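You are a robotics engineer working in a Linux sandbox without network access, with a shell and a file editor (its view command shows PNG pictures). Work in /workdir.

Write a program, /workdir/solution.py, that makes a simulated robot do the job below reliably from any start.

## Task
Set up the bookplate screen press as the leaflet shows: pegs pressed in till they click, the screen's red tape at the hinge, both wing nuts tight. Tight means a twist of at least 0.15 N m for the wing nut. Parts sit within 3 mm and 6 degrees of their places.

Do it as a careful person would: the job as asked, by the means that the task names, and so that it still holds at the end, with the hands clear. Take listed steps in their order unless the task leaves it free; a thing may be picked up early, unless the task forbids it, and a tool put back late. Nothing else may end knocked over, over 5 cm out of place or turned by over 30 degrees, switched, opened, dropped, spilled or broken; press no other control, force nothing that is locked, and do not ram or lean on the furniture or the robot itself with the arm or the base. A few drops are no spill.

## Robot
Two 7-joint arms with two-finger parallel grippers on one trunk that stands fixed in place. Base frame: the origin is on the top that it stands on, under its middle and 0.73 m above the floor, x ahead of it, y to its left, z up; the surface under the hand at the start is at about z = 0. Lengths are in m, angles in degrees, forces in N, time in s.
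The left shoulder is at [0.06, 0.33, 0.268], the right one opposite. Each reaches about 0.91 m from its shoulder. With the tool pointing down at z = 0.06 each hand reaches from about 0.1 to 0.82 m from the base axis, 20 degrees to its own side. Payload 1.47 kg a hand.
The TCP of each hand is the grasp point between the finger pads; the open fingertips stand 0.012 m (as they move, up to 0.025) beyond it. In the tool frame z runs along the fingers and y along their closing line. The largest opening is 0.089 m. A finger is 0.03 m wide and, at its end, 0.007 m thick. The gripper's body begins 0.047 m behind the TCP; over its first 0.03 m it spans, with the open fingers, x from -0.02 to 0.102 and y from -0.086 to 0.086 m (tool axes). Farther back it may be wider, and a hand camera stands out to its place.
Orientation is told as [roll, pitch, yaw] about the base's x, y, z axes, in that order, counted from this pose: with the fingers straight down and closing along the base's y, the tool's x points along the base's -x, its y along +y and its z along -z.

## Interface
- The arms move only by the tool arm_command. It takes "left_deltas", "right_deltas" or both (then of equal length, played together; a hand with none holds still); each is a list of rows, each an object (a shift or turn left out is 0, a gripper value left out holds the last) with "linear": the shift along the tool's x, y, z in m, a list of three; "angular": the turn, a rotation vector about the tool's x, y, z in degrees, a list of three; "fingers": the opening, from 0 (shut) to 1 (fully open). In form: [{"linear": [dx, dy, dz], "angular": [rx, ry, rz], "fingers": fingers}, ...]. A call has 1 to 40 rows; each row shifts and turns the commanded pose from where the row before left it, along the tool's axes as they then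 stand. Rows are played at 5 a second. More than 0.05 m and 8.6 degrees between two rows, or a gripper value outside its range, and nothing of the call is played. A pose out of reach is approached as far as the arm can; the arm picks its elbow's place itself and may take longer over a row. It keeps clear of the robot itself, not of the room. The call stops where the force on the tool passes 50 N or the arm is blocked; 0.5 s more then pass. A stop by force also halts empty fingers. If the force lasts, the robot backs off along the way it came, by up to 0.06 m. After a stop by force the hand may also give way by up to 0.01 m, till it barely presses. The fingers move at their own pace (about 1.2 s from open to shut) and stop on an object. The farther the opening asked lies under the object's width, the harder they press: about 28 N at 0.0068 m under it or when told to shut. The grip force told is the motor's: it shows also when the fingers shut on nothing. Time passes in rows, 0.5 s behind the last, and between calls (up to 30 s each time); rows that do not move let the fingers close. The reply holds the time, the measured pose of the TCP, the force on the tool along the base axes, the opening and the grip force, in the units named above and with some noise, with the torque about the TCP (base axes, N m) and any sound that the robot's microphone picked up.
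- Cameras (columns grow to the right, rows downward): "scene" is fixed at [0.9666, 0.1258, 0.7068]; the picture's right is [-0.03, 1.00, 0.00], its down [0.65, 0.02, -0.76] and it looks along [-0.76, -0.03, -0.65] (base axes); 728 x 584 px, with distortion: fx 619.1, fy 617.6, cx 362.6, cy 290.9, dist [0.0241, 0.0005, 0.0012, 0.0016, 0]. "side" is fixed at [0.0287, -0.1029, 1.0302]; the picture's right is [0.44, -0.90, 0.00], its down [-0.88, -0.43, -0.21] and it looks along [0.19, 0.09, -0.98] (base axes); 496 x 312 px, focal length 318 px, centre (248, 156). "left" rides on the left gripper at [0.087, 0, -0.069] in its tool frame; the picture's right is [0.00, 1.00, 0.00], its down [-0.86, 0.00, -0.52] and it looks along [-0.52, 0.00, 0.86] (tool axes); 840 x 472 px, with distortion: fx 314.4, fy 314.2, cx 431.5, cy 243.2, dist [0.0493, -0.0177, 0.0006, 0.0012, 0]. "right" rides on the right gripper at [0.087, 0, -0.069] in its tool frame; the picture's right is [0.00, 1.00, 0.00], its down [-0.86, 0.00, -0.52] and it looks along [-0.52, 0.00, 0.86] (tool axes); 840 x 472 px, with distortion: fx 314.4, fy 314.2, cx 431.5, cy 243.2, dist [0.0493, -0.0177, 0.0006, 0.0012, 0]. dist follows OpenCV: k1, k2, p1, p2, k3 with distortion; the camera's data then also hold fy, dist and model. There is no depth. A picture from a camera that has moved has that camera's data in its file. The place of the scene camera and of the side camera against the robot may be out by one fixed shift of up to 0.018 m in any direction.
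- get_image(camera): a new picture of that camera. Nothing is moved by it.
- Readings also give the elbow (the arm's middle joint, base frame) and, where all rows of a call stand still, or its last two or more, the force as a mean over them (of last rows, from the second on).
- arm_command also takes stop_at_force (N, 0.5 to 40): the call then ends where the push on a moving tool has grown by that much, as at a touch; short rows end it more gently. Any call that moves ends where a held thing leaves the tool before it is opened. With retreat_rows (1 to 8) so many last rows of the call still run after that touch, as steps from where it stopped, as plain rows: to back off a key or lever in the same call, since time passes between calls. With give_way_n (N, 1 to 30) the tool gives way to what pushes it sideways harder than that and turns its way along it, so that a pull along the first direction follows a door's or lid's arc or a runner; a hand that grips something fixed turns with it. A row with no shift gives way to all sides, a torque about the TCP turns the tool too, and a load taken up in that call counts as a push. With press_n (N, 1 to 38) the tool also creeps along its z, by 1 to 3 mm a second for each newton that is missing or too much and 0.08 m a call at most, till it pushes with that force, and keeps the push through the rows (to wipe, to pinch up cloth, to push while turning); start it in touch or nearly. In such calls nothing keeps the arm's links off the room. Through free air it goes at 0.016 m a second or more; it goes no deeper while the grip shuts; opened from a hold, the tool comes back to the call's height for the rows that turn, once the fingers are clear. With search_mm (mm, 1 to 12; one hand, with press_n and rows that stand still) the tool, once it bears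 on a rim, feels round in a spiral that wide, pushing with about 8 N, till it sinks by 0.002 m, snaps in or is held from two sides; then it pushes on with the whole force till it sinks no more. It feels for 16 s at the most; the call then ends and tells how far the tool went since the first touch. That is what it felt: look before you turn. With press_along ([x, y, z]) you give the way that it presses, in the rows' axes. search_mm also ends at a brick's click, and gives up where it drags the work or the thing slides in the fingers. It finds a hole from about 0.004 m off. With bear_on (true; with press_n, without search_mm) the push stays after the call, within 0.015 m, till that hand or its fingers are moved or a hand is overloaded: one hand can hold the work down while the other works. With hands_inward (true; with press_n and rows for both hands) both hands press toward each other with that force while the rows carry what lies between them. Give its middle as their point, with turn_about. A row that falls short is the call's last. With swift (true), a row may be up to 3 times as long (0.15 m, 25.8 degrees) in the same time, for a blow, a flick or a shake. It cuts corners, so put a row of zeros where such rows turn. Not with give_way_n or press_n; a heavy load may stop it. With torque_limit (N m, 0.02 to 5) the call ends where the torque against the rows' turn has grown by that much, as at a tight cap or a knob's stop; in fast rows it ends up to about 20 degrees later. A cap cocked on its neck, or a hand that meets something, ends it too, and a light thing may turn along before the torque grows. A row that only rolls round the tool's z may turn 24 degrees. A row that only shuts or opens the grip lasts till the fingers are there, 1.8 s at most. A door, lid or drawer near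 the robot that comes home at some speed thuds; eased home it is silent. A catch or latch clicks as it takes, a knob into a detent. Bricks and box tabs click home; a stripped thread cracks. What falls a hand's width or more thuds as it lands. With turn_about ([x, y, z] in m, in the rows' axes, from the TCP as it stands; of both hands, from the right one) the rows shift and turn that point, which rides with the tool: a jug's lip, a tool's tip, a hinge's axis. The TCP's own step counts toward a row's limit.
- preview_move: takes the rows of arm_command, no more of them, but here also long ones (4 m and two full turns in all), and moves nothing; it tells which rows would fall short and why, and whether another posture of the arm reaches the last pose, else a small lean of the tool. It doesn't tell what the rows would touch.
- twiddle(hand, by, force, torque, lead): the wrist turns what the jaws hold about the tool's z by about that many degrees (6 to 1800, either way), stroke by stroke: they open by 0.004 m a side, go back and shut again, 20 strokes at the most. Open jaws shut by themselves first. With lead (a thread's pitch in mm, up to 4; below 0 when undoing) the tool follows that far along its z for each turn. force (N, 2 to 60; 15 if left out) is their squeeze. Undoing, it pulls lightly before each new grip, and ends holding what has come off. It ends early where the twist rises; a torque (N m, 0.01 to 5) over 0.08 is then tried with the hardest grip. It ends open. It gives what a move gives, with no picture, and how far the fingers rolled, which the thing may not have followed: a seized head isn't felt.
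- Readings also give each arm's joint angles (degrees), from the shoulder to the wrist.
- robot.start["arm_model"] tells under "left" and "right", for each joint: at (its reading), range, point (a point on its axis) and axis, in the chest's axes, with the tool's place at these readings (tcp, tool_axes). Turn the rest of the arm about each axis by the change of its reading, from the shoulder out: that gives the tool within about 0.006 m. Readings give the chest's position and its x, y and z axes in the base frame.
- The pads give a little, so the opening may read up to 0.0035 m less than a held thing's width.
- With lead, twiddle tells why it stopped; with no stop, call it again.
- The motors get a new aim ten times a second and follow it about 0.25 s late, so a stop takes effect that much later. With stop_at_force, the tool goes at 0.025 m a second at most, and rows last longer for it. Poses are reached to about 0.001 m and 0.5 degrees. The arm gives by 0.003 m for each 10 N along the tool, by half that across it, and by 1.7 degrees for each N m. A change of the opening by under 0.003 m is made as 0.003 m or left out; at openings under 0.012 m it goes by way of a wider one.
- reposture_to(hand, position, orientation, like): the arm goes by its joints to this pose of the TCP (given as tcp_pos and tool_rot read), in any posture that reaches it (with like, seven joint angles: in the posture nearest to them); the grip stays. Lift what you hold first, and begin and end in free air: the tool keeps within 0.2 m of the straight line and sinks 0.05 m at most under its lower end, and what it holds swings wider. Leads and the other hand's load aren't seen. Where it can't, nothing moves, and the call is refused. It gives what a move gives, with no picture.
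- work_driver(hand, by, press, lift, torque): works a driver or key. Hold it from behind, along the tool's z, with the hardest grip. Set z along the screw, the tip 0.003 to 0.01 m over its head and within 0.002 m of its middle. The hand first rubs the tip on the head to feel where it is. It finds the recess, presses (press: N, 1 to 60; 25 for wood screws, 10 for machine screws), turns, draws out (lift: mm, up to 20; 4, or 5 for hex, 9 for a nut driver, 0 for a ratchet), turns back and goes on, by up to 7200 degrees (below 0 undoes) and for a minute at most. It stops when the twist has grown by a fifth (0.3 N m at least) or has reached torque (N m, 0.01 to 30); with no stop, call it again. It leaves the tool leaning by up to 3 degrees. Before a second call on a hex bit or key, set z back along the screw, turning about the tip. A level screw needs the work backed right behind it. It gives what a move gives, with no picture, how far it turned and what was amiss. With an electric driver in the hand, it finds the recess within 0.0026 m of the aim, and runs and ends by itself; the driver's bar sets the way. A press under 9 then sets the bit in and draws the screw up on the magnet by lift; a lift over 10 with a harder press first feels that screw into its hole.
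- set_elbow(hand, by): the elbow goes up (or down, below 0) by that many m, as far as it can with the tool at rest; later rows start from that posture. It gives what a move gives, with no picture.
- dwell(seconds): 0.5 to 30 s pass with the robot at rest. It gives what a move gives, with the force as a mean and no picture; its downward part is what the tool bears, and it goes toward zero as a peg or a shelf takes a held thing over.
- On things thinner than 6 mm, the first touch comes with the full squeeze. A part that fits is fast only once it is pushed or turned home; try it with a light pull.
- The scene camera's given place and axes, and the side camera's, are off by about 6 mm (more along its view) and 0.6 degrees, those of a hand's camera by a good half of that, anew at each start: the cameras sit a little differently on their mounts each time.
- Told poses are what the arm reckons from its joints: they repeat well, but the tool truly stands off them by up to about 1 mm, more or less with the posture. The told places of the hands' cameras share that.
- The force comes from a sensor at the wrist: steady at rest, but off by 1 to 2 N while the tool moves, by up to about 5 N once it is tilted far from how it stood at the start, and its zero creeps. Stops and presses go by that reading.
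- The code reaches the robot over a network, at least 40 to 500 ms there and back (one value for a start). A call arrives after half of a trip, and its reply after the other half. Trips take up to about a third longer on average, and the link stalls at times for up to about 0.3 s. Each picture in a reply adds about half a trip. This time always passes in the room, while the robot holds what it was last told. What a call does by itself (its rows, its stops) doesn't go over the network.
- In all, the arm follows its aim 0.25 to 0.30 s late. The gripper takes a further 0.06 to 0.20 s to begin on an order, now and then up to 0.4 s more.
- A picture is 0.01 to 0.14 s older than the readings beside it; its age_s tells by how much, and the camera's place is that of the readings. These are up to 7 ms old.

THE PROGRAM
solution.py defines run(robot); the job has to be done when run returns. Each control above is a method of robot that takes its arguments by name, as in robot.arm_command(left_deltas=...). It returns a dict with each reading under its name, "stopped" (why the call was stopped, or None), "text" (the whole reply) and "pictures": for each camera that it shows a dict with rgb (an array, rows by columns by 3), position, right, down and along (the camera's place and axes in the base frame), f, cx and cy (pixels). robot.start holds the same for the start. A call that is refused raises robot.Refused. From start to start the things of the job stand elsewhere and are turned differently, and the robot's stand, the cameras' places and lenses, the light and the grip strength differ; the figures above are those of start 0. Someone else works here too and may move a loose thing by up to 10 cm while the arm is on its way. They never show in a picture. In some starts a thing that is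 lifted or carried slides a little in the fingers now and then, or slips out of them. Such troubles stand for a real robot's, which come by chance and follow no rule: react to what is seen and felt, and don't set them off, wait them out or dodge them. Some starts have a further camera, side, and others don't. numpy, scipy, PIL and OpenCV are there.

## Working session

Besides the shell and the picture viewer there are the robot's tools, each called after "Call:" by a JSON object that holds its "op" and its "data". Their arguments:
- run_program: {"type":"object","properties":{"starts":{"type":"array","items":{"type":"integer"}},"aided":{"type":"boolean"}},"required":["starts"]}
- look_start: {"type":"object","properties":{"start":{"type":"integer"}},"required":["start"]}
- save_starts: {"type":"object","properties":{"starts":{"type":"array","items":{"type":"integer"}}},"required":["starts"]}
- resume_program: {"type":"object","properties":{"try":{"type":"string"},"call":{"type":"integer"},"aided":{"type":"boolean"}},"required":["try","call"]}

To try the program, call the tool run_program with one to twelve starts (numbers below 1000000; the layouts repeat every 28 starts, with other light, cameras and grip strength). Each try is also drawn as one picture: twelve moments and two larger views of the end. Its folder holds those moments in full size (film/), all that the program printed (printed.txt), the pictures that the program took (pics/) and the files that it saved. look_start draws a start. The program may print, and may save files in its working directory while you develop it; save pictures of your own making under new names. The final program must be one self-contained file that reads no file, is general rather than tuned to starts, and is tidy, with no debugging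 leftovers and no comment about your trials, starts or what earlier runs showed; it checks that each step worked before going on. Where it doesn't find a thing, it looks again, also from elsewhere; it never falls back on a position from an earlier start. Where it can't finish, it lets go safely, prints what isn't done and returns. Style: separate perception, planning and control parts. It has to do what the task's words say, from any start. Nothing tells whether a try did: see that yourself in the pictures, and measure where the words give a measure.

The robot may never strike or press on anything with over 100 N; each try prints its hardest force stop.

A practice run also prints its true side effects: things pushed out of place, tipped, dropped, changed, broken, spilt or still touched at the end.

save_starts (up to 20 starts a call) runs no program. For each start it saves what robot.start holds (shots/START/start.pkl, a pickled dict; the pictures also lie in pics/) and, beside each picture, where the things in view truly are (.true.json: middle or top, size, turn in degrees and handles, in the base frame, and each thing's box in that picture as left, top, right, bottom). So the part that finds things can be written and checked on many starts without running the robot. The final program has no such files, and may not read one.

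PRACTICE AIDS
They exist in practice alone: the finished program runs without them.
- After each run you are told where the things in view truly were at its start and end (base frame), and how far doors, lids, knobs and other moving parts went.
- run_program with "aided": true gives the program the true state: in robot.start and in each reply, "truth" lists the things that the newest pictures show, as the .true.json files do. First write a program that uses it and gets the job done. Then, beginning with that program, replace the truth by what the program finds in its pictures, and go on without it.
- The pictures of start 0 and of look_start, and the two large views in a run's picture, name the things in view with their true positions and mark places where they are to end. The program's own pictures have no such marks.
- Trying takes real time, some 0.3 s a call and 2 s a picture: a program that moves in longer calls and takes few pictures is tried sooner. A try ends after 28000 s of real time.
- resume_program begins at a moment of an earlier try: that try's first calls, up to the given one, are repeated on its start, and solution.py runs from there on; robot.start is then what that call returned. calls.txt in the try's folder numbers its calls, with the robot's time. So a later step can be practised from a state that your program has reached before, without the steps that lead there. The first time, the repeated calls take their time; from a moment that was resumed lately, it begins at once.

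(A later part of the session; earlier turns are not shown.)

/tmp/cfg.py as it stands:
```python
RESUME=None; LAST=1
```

```bash
cd /workdir && wc -l src/*.py && cat dev/mk.sh dev/build.sh
```

```text
   227 src/00_head.py
    80 src/10_shapes.py
   175 src/12_parts.py
   231 src/20_perception.py
   167 src/22_fit.py
   379 src/24_bench.py
   253 src/30_planning.py
   324 src/32_choice.py
   310 src/40_control.py
   449 src/50_job.py
     9 src/90_run.py
  2604 total
#!/bin/bash
# mk.sh [state file] [last step] [extra tail]
cd /workdir; R=None; [ -n "$1" ] && [ "$1" != - ] && R="'/workdir/$1'"
echo "RESUME=$R; LAST=${2:-99}" > /tmp/cfg.py
cat $(ls src/*.py | grep -v 90_run) dev/rec.py /tmp/cfg.py dev/spy.py $3 > solution.py; python3 -m py_compile solution.py
python3 dev/lint.py
#!/bin/bash
cd /workdir; cat src/*.py "$@" > solution.py; python3 -m py_compile solution.py
```

```bash
cd /workdir && cat src/00_head.py src/10_shapes.py src/12_parts.py
```

```text
"""Sets up the bookplate screen press in the order of its leaflet.

The file has five parts: geometry and dimensions, perception, planning, control and the job.
Lengths are in metres, angles in degrees, forces in newtons; a pose is a 4 x 4 matrix.
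"""
import copy
import itertools
from dataclasses import dataclass, field, replace
from functools import cached_property, lru_cache, partial

import cv2
import numpy as np
from scipy.optimize import least_squares
from scipy.spatial import ConvexHull
from scipy.spatial.transform import Rotation


class Trouble(Exception):
    """A step did not work out."""


# ======================================================================================
# Geometry
# ======================================================================================

MM = 0.001


def rigid(rotation=np.eye(3), position=(0, 0, 0)):
    pose = np.eye(4)
    pose[:3, :3], pose[:3, 3] = rotation, position
    return pose


def shift(x=0.0, y=0.0, z=0.0):
    return rigid(position=(x, y, z))


def turn(axis, degrees):
    i, j = {"x": (1, 2), "y": (2, 0), "z": (0, 1)}[axis]
    cos, sin = np.cos(np.radians(degrees)), np.sin(np.radians(degrees))
    pose = np.eye(4)
    pose[i, i], pose[i, j], pose[j, i], pose[j, j] = cos, -sin, sin, cos
    return pose


def nudge(step):
    """The pose of a shift (step[:3]) and a rotation vector in radians (step[3:])."""
    return rigid(cv2.Rodrigues(np.array(step[3:], float))[0], step[:3])


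def invert(pose):
    return rigid(pose[:3, :3].T, -pose[:3, :3].T @ pose[:3, 3])


def transform(pose, points):
    return np.asarray(points, float) @ pose[:3, :3].T + pose[:3, 3]


def difference(a, b):
    """The shift and the rotation vector (degrees) that take pose a to pose b, in a's axes."""
    step = invert(a) @ b
    return step[:3, 3], Rotation.from_matrix(step[:3, :3]).as_rotvec(degrees=True)


def gap(a, b):
    """Distance and angle between two poses."""
    return tuple(float(np.linalg.norm(part)) for part in difference(a, b))


def close(a, b, distance, angle):
    """Whether two poses lie within a distance and an angle of each other."""
    return bool(np.all(np.less(gap(a, b), (distance, angle))))


def blend(a, b, share):
    linear, angular = difference(a, b)
    return a @ nudge(share * np.r_[linear, np.radians(angular)])


def heading(pose, axis=0):
    """Compass direction of one of a pose's axes."""
    return float(np.degrees(np.arctan2(pose[1, axis], pose[0, axis])))


def slant(pose):
    """Angle between a pose's z axis and the vertical, up or down."""
    return float(np.degrees(np.arccos(min(1.0, abs(pose[2, 2])))))


def box(x, y, z):
    """Corners of a box from its three ranges in millimetres."""
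    return np.array(list(itertools.product(x, y, z)), float) * MM


def drum(radius, z, centre=(0, 0), sides=24):
    """Corners of an upright cylinder; all in millimetres."""
    angles = np.linspace(0, 2 * np.pi, sides, endpoint=False)
    ring = np.c_[np.cos(angles), np.sin(angles)] * radius + centre
    return np.array([(x, y, height) for height in z for x, y in ring]) * MM


def turned(*profile):
    """Corners of a convex body of revolution from pairs of radius and height in millimetres."""
    return np.vstack([drum(radius, [height]) for radius, height in profile])


def spot(radius, z, centre=(0, 0)):
    """Corners of an almost flat disc that stands for the mouth of a hole; in millimetres."""
    return np.vstack([drum(radius, [z], centre), np.array([*centre, z + 0.05]) * MM])


UP = np.array([0.0, 0, 1])
DOWN = turn("y", 180)


@dataclass(eq=False)
class Block:
    """An obstacle: a box with rounded edges, given by its middle's pose and its half sizes."""
    pose: np.ndarray
    half: np.ndarray
    radius: float = 0.0

    @classmethod
    def around(cls, pose, corners, radius=0.0):
        low, high = corners.min(0), corners.max(0)
        return cls(pose @ shift(*(low + high) / 2), (high - low) / 2, radius)

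    def _local(self, points):
        return (points - self.pose[:3, 3]) @ self.pose[:3, :3]

    @property
    def corners(self):
        if not self.radius:
            return transform(self.pose, box(*[(-1, 1)] * 3) / MM * self.half)
        signs = np.array([row for row in itertools.product((-1, 0, 1), repeat=3) if any(row)])
        bulge = signs / np.linalg.norm(signs, axis=1, keepdims=True) * self.radius
        return transform(self.pose, signs * self.half + bulge)

    def distance(self, points):
        excess = np.abs(self._local(points)) - self.half
        outside = np.linalg.norm(np.maximum(excess, 0), axis=-1)
        return outside + np.minimum(excess.max(-1), 0) - self.radius

    def _crossings(self, points, rays):
        """How far along the rays from some points the block is entered and left."""
        points, rays = self._local(points), rays @ self.pose[:3, :3] + 1e-12
        half = self.half + 0.8 * self.radius
        near, far = (-half - points) / rays, (half - points) / rays
        return np.minimum(near, far).max(1), np.maximum(near, far).min(1)

    def hides(self, points, eye):
        """Which points this block hides from an eye."""
        enters, leaves = self._crossings(points, eye - points)
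        return np.maximum(enters, 0.01) < np.minimum(leaves, 1)

    def top(self, points):
        """The height of its top over each of some points, or zero."""
        enters, leaves = self._crossings(points * (1, 1, 0), UP)
        return np.where(enters < leaves, leaves, 0)


class Shape:
    """A body made of painted convex solids, with sample points on its edges and faces."""

    def __init__(self, spacing, *solids):
        self.solids = [corners for _, corners in solids]
        self.corners = np.vstack(self.solids)
        self.middle = (self.corners.min(0) + self.corners.max(0)) / 2
        self.radius = np.linalg.norm(self.corners - self.middle, axis=1).max()
        hulls = [ConvexHull(corners) for corners in self.solids]
        planes = [np.unique(hull.equations.round(6), axis=0) for hull in hulls]
        self.planes = np.vstack(planes)
        self.groups = np.cumsum([0] + [len(group) for group in planes[:-1]])
        edges = np.array([row for hull in hulls for row in self._edges(hull, spacing * MM)])
        self.points, self.tangents, self.sides = edges[:, 0], edges[:, 1], edges[:, 2:]
        on_level_face = np.abs(self.sides[..., 2]).max(1) > 0.99
        self.creased = (edges[:, 2] * edges[:, 3]).sum(1) < np.where(on_level_face, 0.8, 0.5)
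        self.dabs = {}
        for (paint, _), hull in zip(solids, hulls):
            if paint:
                self.dabs[paint] = np.vstack([self.dabs.get(paint, np.zeros((0, 3))),
                                              self._dabs(hull, 2 * spacing * MM)])

    @staticmethod
    def _edges(hull, spacing):
        for face, neighbours in enumerate(hull.neighbors):
            for opposite, other in enumerate(neighbours):
                sides = hull.equations[[face, other], :3]
                if other > face and sides[0] @ sides[1] < 0.995:
                    a, b = hull.points[np.delete(hull.simplices[face], opposite)]
                    length = np.linalg.norm(b - a)
                    count = max(1, round(length / spacing))
                    for share in (np.arange(count) + 0.5) / count:
                        yield a + share * (b - a), (b - a) / length, *sides

    @staticmethod
    def _dabs(hull, spacing):
        triangles = hull.points[hull.simplices]
        spans = triangles[:, 1:] - triangles[:, :1]
        areas = np.linalg.norm(np.cross(spans[:, 0], spans[:, 1]), axis=1)
        random, count = np.random.default_rng(0), int(hull.area / spacing ** 2) + 1
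        faces = random.choice(len(areas), count, p=areas / areas.sum())
        points = np.einsum("ni,nij->nj", random.dirichlet((1, 1, 1), count), triangles[faces])
        return points + 0.1 * MM * hull.equations[faces, :3]

    def blocks(self, pose):
        return [Block.around(pose, corners) for corners in self.solids
                if np.ptp(corners[:, 2]) > 0.4 * MM]

    def hides(self, points, eye):
        """Which points this body hides from an eye; both are given in its own frame."""
        here = points @ self.planes[:, :3].T + self.planes[:, 3]
        there = self.planes[:, :3] @ eye + self.planes[:, 3]
        crossing = here / np.where(here == there, 1e-9, here - there)
        enters = np.where(here > 0, np.where(there > 0, 2, crossing), 0)
        leaves = np.where((here <= 0) & (there > 0), crossing, 1)
        return (np.maximum.reduceat(enters, self.groups, axis=1)
                < np.minimum.reduceat(leaves, self.groups, axis=1)).any(1)

    def outline(self, eye):
        """The indices of the edge points that show from an eye."""
        facing = np.einsum("nij,nj->ni", self.sides, eye - self.points) > 0
        drawn = np.flatnonzero(np.where(facing.all(1), self.creased, facing.any(1)))
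        lifted = (self.points[drawn] + 0.1 * MM * self.sides[drawn].sum(1)
                  + 0.002 * (eye - self.points[drawn]))
        return drawn[~self.hides(lifted, eye)]


# ======================================================================================
# Dimensions
# ======================================================================================

# ---- The robot

MAX_OPENING = 89 * MM
PAD_HALF_WIDTH = 15.5 * MM
CAMERA_SEAT = np.array([87, 0, -69]) * MM
HAND_BOXES = [box((-24, 24), (-53, 53), (-65, -42)),
              box((-37, 37), (-55, 55), (-150, -65)),
              box((72, 103), (-18, 18), (-112, -61)),
              box((37, 72), (-18, 18), (-130, -85))]
MAST = [Block.around(np.eye(4), box((-2, 2), (-2, 2), (-50, 0)), 47 * MM),
        Block.around(np.eye(4), box((-100, 70), (-25, 25), (88, 108))),
        Block.around(np.eye(4), box((-32, 32), (-32, 32), (30, 90))),
        Block.around(shift(z=0.1) @ turn("y", -12), box((-18, 18), (-16, 16), (0, 900)))]
TABLE = Block.around(np.eye(4), box((-500, 1000), (-1000, 1000), (-100, 0)))


def finger_reach(opening):
    """How far the fingertips stand beyond the TCP; they swing on 55 mm links."""
    return 25.4 * MM - 55 * MM + np.sqrt((55 * MM) ** 2 - (opening / 2 - 9 * MM) ** 2)


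def finger_boxes(opening):
    """Pad, backing and knuckle of both fingers in the tool frame."""
    side, tip = opening / 2 / MM, finger_reach(opening) / MM
    return [box(x, sign * (side + np.array(y)), tip + np.array(z))
            for x, y, z in (((-15.5, 15.5), (0, 7), (-42, 0)),
                            ((-9, 9), (7, 13), (-50, -8)),
                            ((-15, 15), (0, 19), (-70, -42)),
                            ((-12, 12), (19, 50 - side / 5), (-88, -56)))
            for sign in (1, -1)]


# ---- The press board. Its frame lies on the table under the middle of the hinge; x points from
# the pegs to the hinge.

BOARD_TOP = 20 * MM
YELLOW_HOLES = np.array([(-85, 25, 20), (-85, -25, 20), (-122, 54, 20)]) * MM
BLACK_HOLES = np.array([(-187, 68, 20), (-187, -68, 20)]) * MM
RINGS = np.vstack([YELLOW_HOLES, BLACK_HOLES])
RING_RADIUS = 8.15 * MM
STUDS = np.array([(-32, 55, 0), (-32, -55, 0)]) * MM
SLOT = np.array([-132, -110, 20]) * MM
TABLE_TOP = box((-530, 270), (-610, 610), [0])


def board_shape():
    solids = [box((-212.2, 10.3), (-125.1, 105.2), (0, 19.9)),
              box((-65, -3), (-89, 89), (31, 34)),
              box((-46, -42.7), (-89, 89), (34, 43)),
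              box((-183.8, -80.2), (-121, -99), (20, 32.1)),
              np.vstack([box((-178, -86), (-113.6, -106.4), [32.1]), SLOT + (0, 0, 12.2 * MM)])]
    for side in (1, -1):
        solids += [box((-65, -46), (side * 86, side * 89), (34, 43)),
                   box((-21.5, -6.5), (side * 39, side * 42), (34, 41)),
                   box((-21.5, -6.5), (side * 68, side * 71), (34, 41)),
                   box((-7, 7), (side * 90.2, side * 101), (20, 39.5)),
                   drum(2.8, (34, 84), (-32, side * 55), 12),
                   drum(2.8, (20, 26), (-122, side * 36), 12)]
    solids += [spot(radius, 20, ring[:2]) for ring in RINGS / MM for radius in (3, 7.1, 9.3)]
    return Shape(3, *[(None, corners) for corners in solids])


BOARD = board_shape()

# ---- The leaflet. Its frame lies under the middle of its lower edge; x points away from the press.

LEAFLET_LEAN = turn("y", 30)
LEAFLET_HALF_WIDTH = 210 * MM


def leaflet_blocks(pose, half_width=LEAFLET_HALF_WIDTH):
    across = (-half_width / MM, half_width / MM)
    return [Block.around(pose @ LEAFLET_LEAN, box((0, 90), across, (0, 307))),
            Block.around(pose, box((0, 195), across, (0, 8)))]


# ---- The loose things

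@dataclass(eq=False)
class Grasp:
    """A way to hold a part: the frame between the fingertips in the part's frame.

    The slack is what a part that lies askew between the fingers adds to its width.
    """
    tips: np.ndarray
    width: float
    cost: float = 0.0
    slack: float = 0.0

    @property
    def tool(self):
        return self.tips @ shift(z=-finger_reach(self.width))


def grasps(base, width, leans=(0,), yaws=(0,), cost=0.0, slack=0.0):
    """The grasps at one place; base lies between the fingertips with its z toward the hand.

    A leaning pad keeps its lower corner level with the base and close to it.
    """
    found = []
    for yaw, lean in itertools.product(yaws, leans):
        corner = min(PAD_HALF_WIDTH, 2.5 * MM / np.tan(np.radians(abs(lean) + 1e-6)))
        tips = (base @ turn("z", yaw) @ shift(x=np.sign(lean) * corner) @ turn("y", lean)
                @ shift(x=-np.sign(lean) * PAD_HALF_WIDTH) @ DOWN)
        found.append(Grasp(tips, width * MM, cost + abs(lean) / 50, slack * MM))
    return found


@dataclass(eq=False)
class Kind:
    """A kind of loose thing.

    paint:    the colour by which it is looked for
    rests:    its poses at rest over the table's origin
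    period:   the least turn about its z that leaves it looking the same
    spreads:  how far it may lie off a guess at such a pose, along (mm) and about (degrees) each axis
    clarity:  the least match of its outline that is believed
    seats:    its places on the press, in the board's frame
    rims:     heights above a seat at which it catches if it is off to one side, the top one first
    play:     the height above a seat at which a light push leaves it
    puts:     grasps with which it can be set into a seat
    takes:    further grasps, which call for the other hand to take it over
    """
    name: str
    shape: Shape
    paint: str
    rests: list
    period: float = 360
    spreads: tuple = (5, 5, 0.5, 0.5, 0.5, 8)
    clarity: float = 0.5
    seats: list = ()
    rims: tuple = ()
    play: float = 0.0
    puts: list = ()
    takes: list = ()

    @property
    def twins(self):
        """The turns that leave it looking the same."""
        return [turn("z", yaw) for yaw in np.arange(0, 360, self.period)]


def at(x=0.0, y=0.0, z=0.0):
    return shift(x * MM, y * MM, z * MM)


ROUND = 15
LEANS = (0, -15, 15, -30, 30)
BOTH_WAYS = (0, 180)
ON_ITS_SIDE = turn("x", 90)
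UPSIDE_DOWN = turn("x", 180)
FROM_THE_SIDE = invert(ON_ITS_SIDE)


def bevelled(radius, height):
    return turned((radius - 0.7, 0), (radius, 0.7), (radius, height - 0.7), (radius - 0.7, height))


def peg(paint, radius, height, holes):
    """A peg's frame lies on its axis under its head."""
    shape = Shape(1.5, (paint, bevelled(radius, height)),
                  ("steel", drum(2.5, (-9.6, 0), sides=12)))
    shank = FROM_THE_SIDE @ turn("z", 90) @ at(x=17, z=-5)
    return Kind(f"{paint} peg", shape, paint, period=ROUND,
                rests=[at(z=14), at(z=radius) @ ON_ITS_SIDE, at(z=height) @ UPSIDE_DOWN],
                seats=[shift(*hole) for hole in holes], rims=(10 * MM,), play=4 * MM,
                puts=grasps(at(z=5), 2 * radius, LEANS),
                takes=grasps(shank, 6, yaws=BOTH_WAYS) + grasps(at(z=-2) @ UPSIDE_DOWN, 6))


def wing(side):
    contour = [(5, 0.6), (9.4, 1.8), (18, 10.4), (18.1, 18.5), (12, 19.4), (5, 11.6)]
    return np.array([(side * x, y, z) for x, z in contour for y in (-1.5, 1.5)]) * MM


YELLOW_PEG = peg("yellow", 7, 13, YELLOW_HOLES)
BLACK_PEG = peg("black", 8, 14, BLACK_HOLES)
PEGS = YELLOW_PEG, BLACK_PEG
PLATEN = Kind(
    "platen", Shape(3, ("teal", box((-29, 29), (-46, 46), (0.3, 11.7))),
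                    (None, spot(3.35, 11.7, (0, 36))), (None, spot(3.35, 11.7, (0, -36)))),
    "teal", [at()], period=180, seats=[at(-122, 0, 20)], rims=(13 * MM, 6 * MM),
    puts=grasps(at(z=3), 58, LEANS, [90]))
SCREEN = Kind(
    "screen", Shape(5, ("pine", box((55, 75), (-85, 85), (0.3, 19.7))),
                    ("pine", box((-75, -55), (-85, 85), (0.3, 19.7))),
                    ("pine", box((-55, 55), (65, 85), (0.3, 19.7))),
                    ("pine", box((-55, 55), (-85, -65), (0.3, 19.7))),
                    ("blue", box((-55, 55), (-65, 65), (0, 0.5))),
                    ("red", box((55, 72.8), (-22, 22), (19.7, 20)))),
    "blue", [at()], seats=[at(-122.6, 0, 34)], rims=(9 * MM,),
    puts=[grasp for bar in (at(0, 75, 4), at(0, -75, 4), at(-65, 0, 4) @ turn("z", 90))
          for grasp in grasps(bar, 20, LEANS, BOTH_WAYS)])
JAW = Kind(
    "jaw", Shape(2, ("red", box((-31.8, 21.8), (-11.9, 11.9), (0.2, 7.8))),
                 ("red", box((14.2, 21.8), (-11.9, 11.9), (-19.8, 0.2))), (None, spot(3.5, 7.8))),
    "red", [at(z=12.8) @ turn("y", -23), at(z=26), at(z=12) @ ON_ITS_SIDE,
            at(z=12) @ FROM_THE_SIDE, at(z=8) @ UPSIDE_DOWN],
    spreads=(5, 5, 2, 4, 4, 8), seats=[shift(*stud) @ at(z=54) for stud in STUDS],
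    rims=(30 * MM, 7 * MM), puts=grasps(at(z=2), 24, LEANS, BOTH_WAYS))
SPACER = Kind(
    "spacer", Shape(1.5, ("white", drum(8.1, (0.75, 8.25))), (None, spot(3.25, 8.25))),
    "white", [at(), at(z=8) @ ON_ITS_SIDE], period=ROUND, clarity=0.62,
    seats=[shift(*stud) @ at(z=62) for stud in STUDS], rims=(22 * MM,),
    puts=grasps(at(z=2), 16, LEANS))
NUT = Kind(
    "wing nut", Shape(1.5, ("steel", drum(6.8, (0.2, 10.8))), ("steel", wing(1)),
                      ("steel", wing(-1)), (None, spot(3.2, 10.8))),
    "steel", [at(), at(z=19.5) @ UPSIDE_DOWN,
              *(at(z=7) @ ON_ITS_SIDE @ turn("z", roll) for roll in (0, -18, 18))],
    period=180, clarity=0.4,
    seats=[shift(*stud) @ at(z=71) for stud in STUDS], rims=(13 * MM,), play=6.7 * MM,
    puts=grasps(at(z=2), 14, LEANS) + grasps(at(z=2), 14, yaws=(-14, 14), cost=0.3),
    takes=grasps(FROM_THE_SIDE @ turn("z", 90) @ at(x=-8, z=-6.7), 36, yaws=BOTH_WAYS))
NUT_GRIP, = grasps(at(z=3), 14)
WING_ROOM = 46 * MM
THREAD_LEAD = 1.2 * MM
SQUEEGEE = Kind(
    "squeegee", Shape(3, ("beech", np.vstack([box((-44.8, 44.8), (-8, 8), (22, 49.5)),
                                              box((-42, 42), (-5.2, 5.2), [52])])),
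                      ("orange", box((-44.8, 44.8), (-2.9, 2.9), (0, 22)))),
    "orange", [at(), at(z=8) @ ON_ITS_SIDE], period=180, spreads=(5, 5, 1.5, 3, 3, 8), clarity=0.45,
    seats=[shift(*SLOT)], rims=(12 * MM,),
    puts=[grasp for x in (0, -12, 12, -25, 25)
          for grasp in grasps(at(x, 0, 36), 16, LEANS, cost=abs(x) / 60)],
    takes=[grasp for x in (-32, 32)
           for grasp in grasps(FROM_THE_SIDE @ at(x, -26, -5.5), 52, yaws=BOTH_WAYS)])
RACK = Kind("peg rack", Shape(5, ("pine", box((-90, 48), (-57, 29), (0, 14))),
                              ("pine", box((52, 90), (-54, 58), (0, 5))),
                              ("pine", box((61, 83), (-50, 54), (5, 21)))),
            "pine", [at()], clarity=0.55)
JAW_REST = Kind("jaw rest", Shape(5, ("pine", box((-62, 62), (-30, 30), (0, 6))),
                                  ("pine", box((-62, 62), (-30, -10), (6, 26)))),
                "pine", [at()], clarity=0.6)


@dataclass(eq=False)
class Load:
    """A thing in a hand: its pose in the tool frame and the opening at which it is held.

    The rest is a pose in which it can be let go of.
    """
    kind: Kind
    pose: np.ndarray
    width: float
    rest: np.ndarray = None


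STEPS = [YELLOW_PEG, BLACK_PEG, PLATEN, SCREEN, JAW, SPACER, NUT, SQUEEGEE]
```

```bash
cd /workdir && cat src/20_perception.py src/22_fit.py
```

```text
# ======================================================================================
# Perception
# ======================================================================================

EDGE_STEP = 0.03

# Ranges of hue, saturation and value, with the press board as white.
PAINTS = {"yellow": ((42, 62), (0.55, 1), (0.3, 9)),
          "black": ((0, 360), (0, 0.45), (0, 0.3)),
          "red": ((345, 372), (0.35, 1), (0.25, 9)),
          "teal": ((180, 205), (0.25, 1), (0.2, 9)),
          "blue": ((206, 235), (0.25, 1), (0.2, 9)),
          "white": ((0, 360), (0, 0.18), (0.55, 9)),
          "steel": ((0, 360), (0, 0.22), (0.25, 9)),
          "pine": ((30, 48), (0.25, 0.62), (0.7, 9)),
          "beech": ((17, 33), (0.35, 1), (0.15, 9)),
          "orange": ((17, 38), (0.62, 1), (0.2, 9))}


@dataclass
class Camera:
    """What is known of a hand camera beyond its told data.

    The mount is its offset from its told place (shift and rotation vector); white is the colour
    in which it shows the press board.
    """
    mount: np.ndarray = field(default_factory=lambda: np.zeros(6))
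    white: np.ndarray = field(default_factory=lambda: np.full(3, 180.0))


class View:
    """A picture of a hand camera with the geometry to measure in it.

    robot lists the blocks of the robot's other parts as they stood at that moment.
    """

    def __init__(self, picture, tool, opening, camera, robot=()):
        self.rgb = picture["rgb"]
        axes = np.array([picture["right"], picture["down"], picture["along"]]).T
        self.told = rigid(Rotation.from_matrix(axes).as_matrix(), picture["position"])
        self.focus = np.array([picture["f"], picture.get("fy", picture["f"])])
        self.middle = np.array([picture["cx"], picture["cy"]])
        self.lens = np.array(picture.get("dist", np.zeros(5)), float)
        self.tool, self.opening, self.camera = tool, opening, camera
        self.robot = list(robot)
        self.remount(camera.mount)

    def remount(self, mount):
        self.pose = self.told @ nudge(mount)

    def carried_to(self, tool):
        """The same picture as if it had been taken with the tool at another pose."""
        view = copy.copy(self)
        view.pose, view.tool, view.robot = tool @ invert(self.tool) @ self.pose, tool, []
        return view

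    @property
    def eye(self):
        return self.pose[:3, 3]

    def project(self, points):
        local = (np.asarray(points) - self.eye) @ self.pose[:3, :3]
        flat = np.clip(local[..., :2] / np.maximum(local[..., 2:], MM), -30, 30)
        x, y = flat[..., 0], flat[..., 1]
        k1, k2, p1, p2, k3 = self.lens
        square = np.minimum(x * x + y * y, 3.0)
        radial = 1 + square * (k1 + square * (k2 + square * k3))
        bent = np.stack([x * radial + 2 * p1 * x * y + p2 * (square + 2 * x * x),
                         y * radial + 2 * p2 * x * y + p1 * (square + 2 * y * y)], -1)
        return bent * self.focus + self.middle

    def rays(self, pixels):
        bent = (np.reshape(pixels, (-1, 1, 2)) - self.middle) / self.focus
        flat = cv2.undistortPoints(bent, np.eye(3), self.lens).reshape(-1, 2)
        return np.c_[flat, np.ones(len(flat))] @ self.pose[:3, :3].T

    def ground(self, pixels, height):
        """Where the lines of sight of some pixels meet a level plane."""
        rays = self.rays(pixels)
        return self.eye + rays * ((height - self.eye[2]) / rays[:, 2:])

    def sample(self, image, points):
        """Looks up a grid of points in an image of this view; outside it reads zero."""
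        return look_up(image, self.project(points))

    def cover(self, solids, grow=0):
        """The mask of the pixels that some convex solids cover."""
        mask = np.zeros(self.rgb.shape[:2], np.uint8)
        shares = np.linspace(0, 1, 9)[:, None, None, None]
        for corners in solids:
            if len(corners) <= 8:
                corners = (corners * shares + corners[:, None] * (1 - shares)).reshape(-1, 3)
            corners = corners[(corners - self.eye) @ self.pose[:3, 2] > 0.01]
            if len(corners) > 2:
                hull = cv2.convexHull(np.int32(self.project(corners) * 8))
                cv2.fillConvexPoly(mask, hull, 1, shift=3)
        return cv2.dilate(mask, disc(grow)) if grow else mask

    @cached_property
    def free(self):
        """The mask of the pixels that the own hand leaves free."""
        hand = finger_boxes(self.opening) + HAND_BOXES[:1]
        mask = 1 - self.cover([transform(self.tool, corners) for corners in hand], 3)
        return np.float32(np.pad(mask[3:-3, 3:-3], 3))

    def shows(self, points, blocks=()):
        """Which points are in the picture and not hidden by the hand or by some blocks."""
        if not len(points):
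            return np.zeros(0, bool)
        shown = self.sample(self.free, points[None])[0] > 0.99
        for block in blocks:
            shown &= ~block.hides(points, self.eye)
        return shown

    @cached_property
    def tones(self):
        """The picture, a little smoothed, with the dark tones spread out."""
        return cv2.GaussianBlur(np.float32(self.rgb / self.camera.white) ** 0.7, (0, 0), 0.6)

    @cached_property
    def edges(self):
        """How sharp an edge runs through each pixel, as a vector at twice its normal's angle."""
        dx, dy = (cv2.Scharr(self.tones, -1, *order) / 32 for order in ((1, 0), (0, 1)))
        doubled = np.dstack([(dx * dx - dy * dy).sum(2), (2 * dx * dy).sum(2)])
        return doubled / (np.linalg.norm(doubled, axis=2, keepdims=True) + EDGE_STEP ** 2)

    @cached_property
    def paints(self):
        """A mask for each paint."""
        balanced = cv2.GaussianBlur(np.float32(self.rgb / self.camera.white), (0, 0), 0.7)
        hue, saturation, value = cv2.split(cv2.cvtColor(balanced, cv2.COLOR_RGB2HSV))
        return {name: np.uint8(((hue - hues[0]) % 360 <= hues[1] - hues[0])
                                 & (saturations[0] <= saturation) & (saturation <= saturations[1])
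                                 & (values[0] <= value) & (value <= values[1]))
                for name, (hues, saturations, values) in PAINTS.items()}


def look_up(image, pixels):
    """Reads an image at a grid of pixels; outside it reads zero."""
    return cv2.remap(np.asarray(image, np.float32), np.float32(pixels), None, cv2.INTER_LINEAR)


def disc(radius):
    return cv2.getStructuringElement(cv2.MORPH_ELLIPSE, (2 * radius + 1,) * 2)


def level_grid(middle, half, pitch):
    """A level, square grid of points; rows run along x, columns along y."""
    ticks = np.arange(-round(half / pitch), round(half / pitch) + 1) * pitch
    x, y = np.meshgrid(ticks, ticks, indexing="ij")
    return np.stack([x, y, 0 * x], -1) + middle


def ring_match(view, grid, pitch):
    """How well the surroundings of each grid point look like one of the board's printed rings."""
    radii = np.linalg.norm(level_grid(np.zeros(3), 12 * MM, pitch), axis=2)
    pattern = 1 - np.exp(-((radii - RING_RADIUS) / (1.1 * MM + 0.3 * pitch)) ** 2)
    pattern[radii < 3 * MM] = 0
    patch = cv2.copyMakeBorder(view.sample(view.rgb[..., 2], grid), *[len(radii) // 2] * 4,
                               cv2.BORDER_REPLICATE)
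    return cv2.matchTemplate(patch, pattern.astype(np.float32), cv2.TM_CCOEFF_NORMED)


def spot_board(view):
    """The rough pose of the empty board from the pattern of its rings, or None."""
    pitch = 1 * MM
    grid = level_grid(np.r_[view.eye[:2], BOARD_TOP], 0.33, pitch)
    match = ring_match(view, grid, pitch) * (view.sample(view.free, grid) > 0.99)
    match = np.clip(cv2.dilate(match, disc(2)) - 0.3, 0, 0.35)
    middle, best = RINGS.mean(0) * (1, 1, 0), (0, None)
    for yaw in range(-40, 41, 2):
        steps = np.rint(transform(turn("z", yaw), RINGS - middle)[:, :2] / pitch).astype(int)
        total = cv2.blur(sum(np.roll(match, -step, (0, 1)) for step in steps), (3, 3))
        if total.max() > best[0]:
            place = grid.reshape(-1, 3)[total.argmax()] * (1, 1, 0)
            best = (total.max(), shift(*place) @ turn("z", yaw) @ shift(*-middle))
    return best[1] if best[0] > 1.1 else None


def measure_ring(view, guess):
    """The pixel of the middle of the ring near a point, or None."""
    pitch = 0.5 * MM
    grid = level_grid(guess, 24 * MM, pitch)
    match = ring_match(view, grid, pitch)
    if match.max() < 0.55:
        return None
    middle = grid.reshape(-1, 3)[match.argmax()].copy()
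    angles = np.linspace(0, 2 * np.pi, 48, endpoint=False)
    spokes = np.c_[np.cos(angles), np.sin(angles), 0 * angles]
    radii = RING_RADIUS + np.linspace(-3, 3, 61) * MM
    for _ in range(3):
        profiles = view.sample(view.rgb[..., 2], middle + spokes[:, None] * radii[:, None])
        ink = np.percentile(profiles, 80, axis=1)[:, None] - profiles
        ink = np.maximum(ink - 0.25 * ink.max(1, keepdims=True), 1e-6)
        found = (ink * radii).sum(1) / ink.sum(1)
        design = spokes + (0, 0, 1)
        circle = np.linalg.lstsq(design, found, rcond=None)[0]
        middle[:2] += circle[:2]
    return view.project(middle) if np.std(design @ circle - found) < 0.3 * MM else None


def calibrate(camera, views, board):
    """Finds a camera's mount and white from several views of the empty board.

    Returns the board's pose as this camera's arm reckons it, or None if the views do not agree.
    """
    sightings = [(view, ring, pixel) for view in views for ring in RINGS
                 if (pixel := measure_ring(view, transform(board, ring))) is not None]
    if len(sightings) < 12:
        return None
    spreads = np.array([4 * MM] * 3 + [0.01] * 3 + [0.05, 0.05, 1 * MM, 0.1])

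    def moved(values):
        return board @ nudge(np.r_[values[6:9], 0, 0, values[9]])

    def misses(values):
        for view in views:
            view.remount(values[:6])
        errors = [view.project(transform(moved(values), ring)) - pixel
                  for view, ring, pixel in sightings]
        return np.r_[np.ravel(errors) / 0.4, values / spreads]

    solution = least_squares(misses, np.zeros(10), x_scale=spreads, loss="soft_l1")
    if np.median(np.abs(misses(solution.x))) > 2:
        return None
    camera.mount, board = solution.x[:6], moved(solution.x)
    blank = transform(board, level_grid((-0.16, -0.02, BOARD_TOP), 20 * MM, 2 * MM))
    colours = np.concatenate([view.sample(view.rgb, blank) for view in views])
    camera.white = np.median(colours, axis=(0, 1))
    return board


class Sketch:
    """How a shape at some pose would look in a view, given the blocks that may hide it."""

    def __init__(self, view, shape, pose, others=()):
        self.view, self.shape, self.pose, self.others = view, shape, pose, others
        self.eye = transform(invert(pose), view.eye)
        drawn = shape.outline(self.eye)
        self.drawn = drawn[self._shown(shape.points[drawn])]
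        self.points = transform(pose, shape.points[self.drawn])
        self.pixels = view.project(self.points)
        ahead = view.project(self.points + MM * shape.tangents[self.drawn] @ pose[:3, :3].T)
        along = ahead - self.pixels
        lengths = np.linalg.norm(along, axis=1) + 1e-9
        self.along = along / lengths[:, None]
        self.across = self.along[:, ::-1] * (1, -1)
        self.weights = lengths / lengths.max(initial=1e-9)
        self.share = len(self.drawn) / max(1, len(drawn))

    def _shown(self, points):
        return self.view.shows(transform(self.pose, points), self.others)

    def _moved(self, points, shifts):
        """Pixels of some points, for each of several small shifts."""
        pixels = self.view.project(points + np.vstack([np.zeros(3), MM * np.eye(3)])[:, None])
        return pixels[0] + np.tensordot(shifts / MM, pixels[1:] - pixels[0], 1)

    def strokes(self):
        """The mask of the pixels along the outline."""
        ends = self.shape.tangents[self.drawn] @ self.pose[:3, :3].T * 3 * MM
        lines = self.view.project(np.stack([self.points - ends, self.points + ends], 1))
        return cv2.polylines(np.zeros(self.view.rgb.shape[:2], np.uint8), np.int32(lines * 8), False,
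                             1, thickness=5, shift=3)

    def edge_match(self, shifts=np.zeros((1, 3)), edges=None):
        """For each shift of the shape, how well its outline lies on edges of the picture."""
        if not len(self.points):
            return np.zeros(len(shifts))
        x, y = self.across.T
        wanted = np.c_[x * x - y * y, 2 * x * y] * (self.weights / self.weights.sum())[:, None]
        found = look_up(self.view.edges if edges is None else edges,
                        self._moved(self.points, shifts))
        return found.reshape(len(shifts), -1) @ wanted.ravel()

    def paint_match(self, shifts=np.zeros((1, 3))):
        """For each shift of the shape, the share of its surface that has the right colour."""
        total, count = np.zeros(len(shifts)), 0
        for paint, dabs in self.shape.dabs.items():
            dabs = dabs[~self.shape.hides(dabs, self.eye)]
            dabs = dabs[self._shown(dabs)]
            if len(dabs):
                pixels = self._moved(transform(self.pose, dabs), shifts)
                total += look_up(self.view.paints[paint], pixels).sum(1) / len(dabs) ** 0.5
                count += len(dabs) ** 0.5
        return total / max(1, count)

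    def edge_offsets(self, reach):
        """How far across the outline the picture's edge lies at each point, and how clear it is."""
        ticks = np.arange(-np.ceil(4 * reach) - 2, np.ceil(4 * reach) + 3) / 2
        lines = self.pixels[:, None] + self.across[:, None] * ticks[:, None]
        tones = sum(look_up(self.view.tones, lines + side * self.along[:, None])
                    for side in (-1, 0, 1)) / 3
        slopes, ticks = np.linalg.norm(tones[:, 2:] - tones[:, :-2], axis=2), ticks[1:-1]
        before, at, after, ticks = slopes[:, :-2], slopes[:, 1:-1], slopes[:, 2:], ticks[1:-1]
        clear = at ** 2 / (at ** 2 + EDGE_STEP ** 2) * ((at >= before) & (at > after))
        best = (clear * at ** 0.3 * np.exp(-0.5 * (ticks / reach) ** 2)).argmax(1)
        before, at, after, clear = (rows[np.arange(len(best)), best]
                                    for rows in (before, at, after, clear))
        fraction = (after - before) / np.maximum(8 * at - 4 * (before + after), 1e-6)
        return ticks[best] + fraction, clear

    def equations(self, tries, reach):
        """How each of some poses moves the outline's points, how they should move, and weights."""
        moved = self.view.project([transform(pose, self.shape.points[self.drawn]) for pose in tries])
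        offsets, clear = self.edge_offsets(reach)
        return (((moved - self.pixels) * self.across).sum(2).T, offsets,
                clear * self.weights * min(2, 150 / len(offsets)))


@dataclass
class Fit:
    """A pose of a shape with how well its edges and its colours agree with the pictures."""
    pose: np.ndarray
    edge: float
    paint: float
    share: float

    @property
    def score(self):
        return (self.edge + 0.5 * self.paint) * min(1.0, 0.5 + self.share)

    def convinces(self, kind, expected=False):
        """Whether a thing of that kind is there; colour counts for less where it is expected."""
        return (self.edge > kind.clarity and self.paint > (0.05 if expected else 0.3)
                and self.share > 0.4)


class Fitter:
    """Fits a shape that is somewhere near a pose to some views, with blocks that may hide it."""

    def __init__(self, shape, near, views, blocks=(), span=10 * MM):
        self.shape, self.views, self.span = shape, views, span
        self.middle = transform(near, shape.middle)
        self.hiders = []
        for view in views:
            line = np.linspace(self.middle, view.eye, 30)
            self.hiders.append([block for block in [*blocks, *view.robot]
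                                if block.distance(line).min() < shape.radius + span + 10 * MM])

    def sketches(self, pose):
        return [Sketch(view, self.shape, pose, hiders)
                for view, hiders in zip(self.views, self.hiders)]

    def judge(self, pose):
        sketches = self.sketches(pose)
        shares = np.array([sketch.share for sketch in sketches]) + 1e-9
        matches = [(sketch.edge_match()[0], sketch.paint_match()[0]) for sketch in sketches]
        return Fit(pose, *np.average(matches, axis=0, weights=shares), shares.max())

    def refine(self, pose, spreads, axes=np.eye(3), reach=3.0):
        """Moves the shape till its outline lies on the edges that are within reach (pixels).

        The spreads tell how far it may shift (mm) along and turn (degrees) about the given axes.
        """
        frame = rigid(axes, transform(pose, self.shape.middle))
        units = np.array(spreads) * np.repeat([MM, np.radians(1)], 3)
        inside, values = invert(frame) @ pose, np.zeros(6)
        for reach in np.geomspace(reach, 0.9, 6):
            pose, *tries = [frame @ nudge((values + 0.01 * step) * units) @ inside
                            for step in np.vstack([np.zeros(6), np.eye(6)])]
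            rows = [sketch.equations(tries, reach) for sketch in self.sketches(pose)
                    if len(sketch.points) > 5]
            if not rows:
                break
            moves, offsets, weights = map(np.concatenate, zip(*rows))
            slopes, step = moves / 0.01, np.zeros(6)
            for scale in (reach, 0.6 * reach, 0.4 * reach, 0.4 * reach):
                trust = weights / (1 + ((offsets - slopes @ step) / scale) ** 2)
                step = np.linalg.solve(slopes.T * trust @ slopes + np.eye(6),
                                       slopes.T * trust @ offsets - values)
            values += step
        return self.judge(frame @ nudge(values * units) @ inside)

    def search(self, guesses, spreads, axes=np.eye(3), keep=4):
        """The best fit among some poses, each of which may be off by the span along two axes."""
        blur = max(1 * MM, 0.05 * self.shape.radius)
        shifts = level_grid(np.zeros(3), self.span, max(blur, self.span / 12))
        shifts = shifts.reshape(-1, 3) @ axes.T
        widths = [blur * view.focus[0] / np.linalg.norm(view.eye - self.middle)
                  for view in self.views]
        fields = [cv2.GaussianBlur(view.edges, (0, 0), width)
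                  for view, width in zip(self.views, widths)]
        ranked = []
        for pose in guesses:
            sketches = self.sketches(pose)
            scores = sum(sketch.share * (sketch.edge_match(shifts, edges)
                                         + 0.5 * sketch.paint_match(shifts))
                         for sketch, edges in zip(sketches, fields))
            scores /= sum(sketch.share for sketch in sketches) + 0.05
            ranked.append((scores.max(), shift(*shifts[scores.argmax()]) @ pose))
        starts = []
        for _, pose in sorted(ranked, key=lambda entry: -entry[0]):
            if len(starts) < keep and not any(close(pose, other, 10 * MM, 24) for other in starts):
                starts.append(pose)
        return max((self.refine(pose, spreads, axes, max(3, *widths)) for pose in starts),
                   key=lambda fit: fit.score)
```

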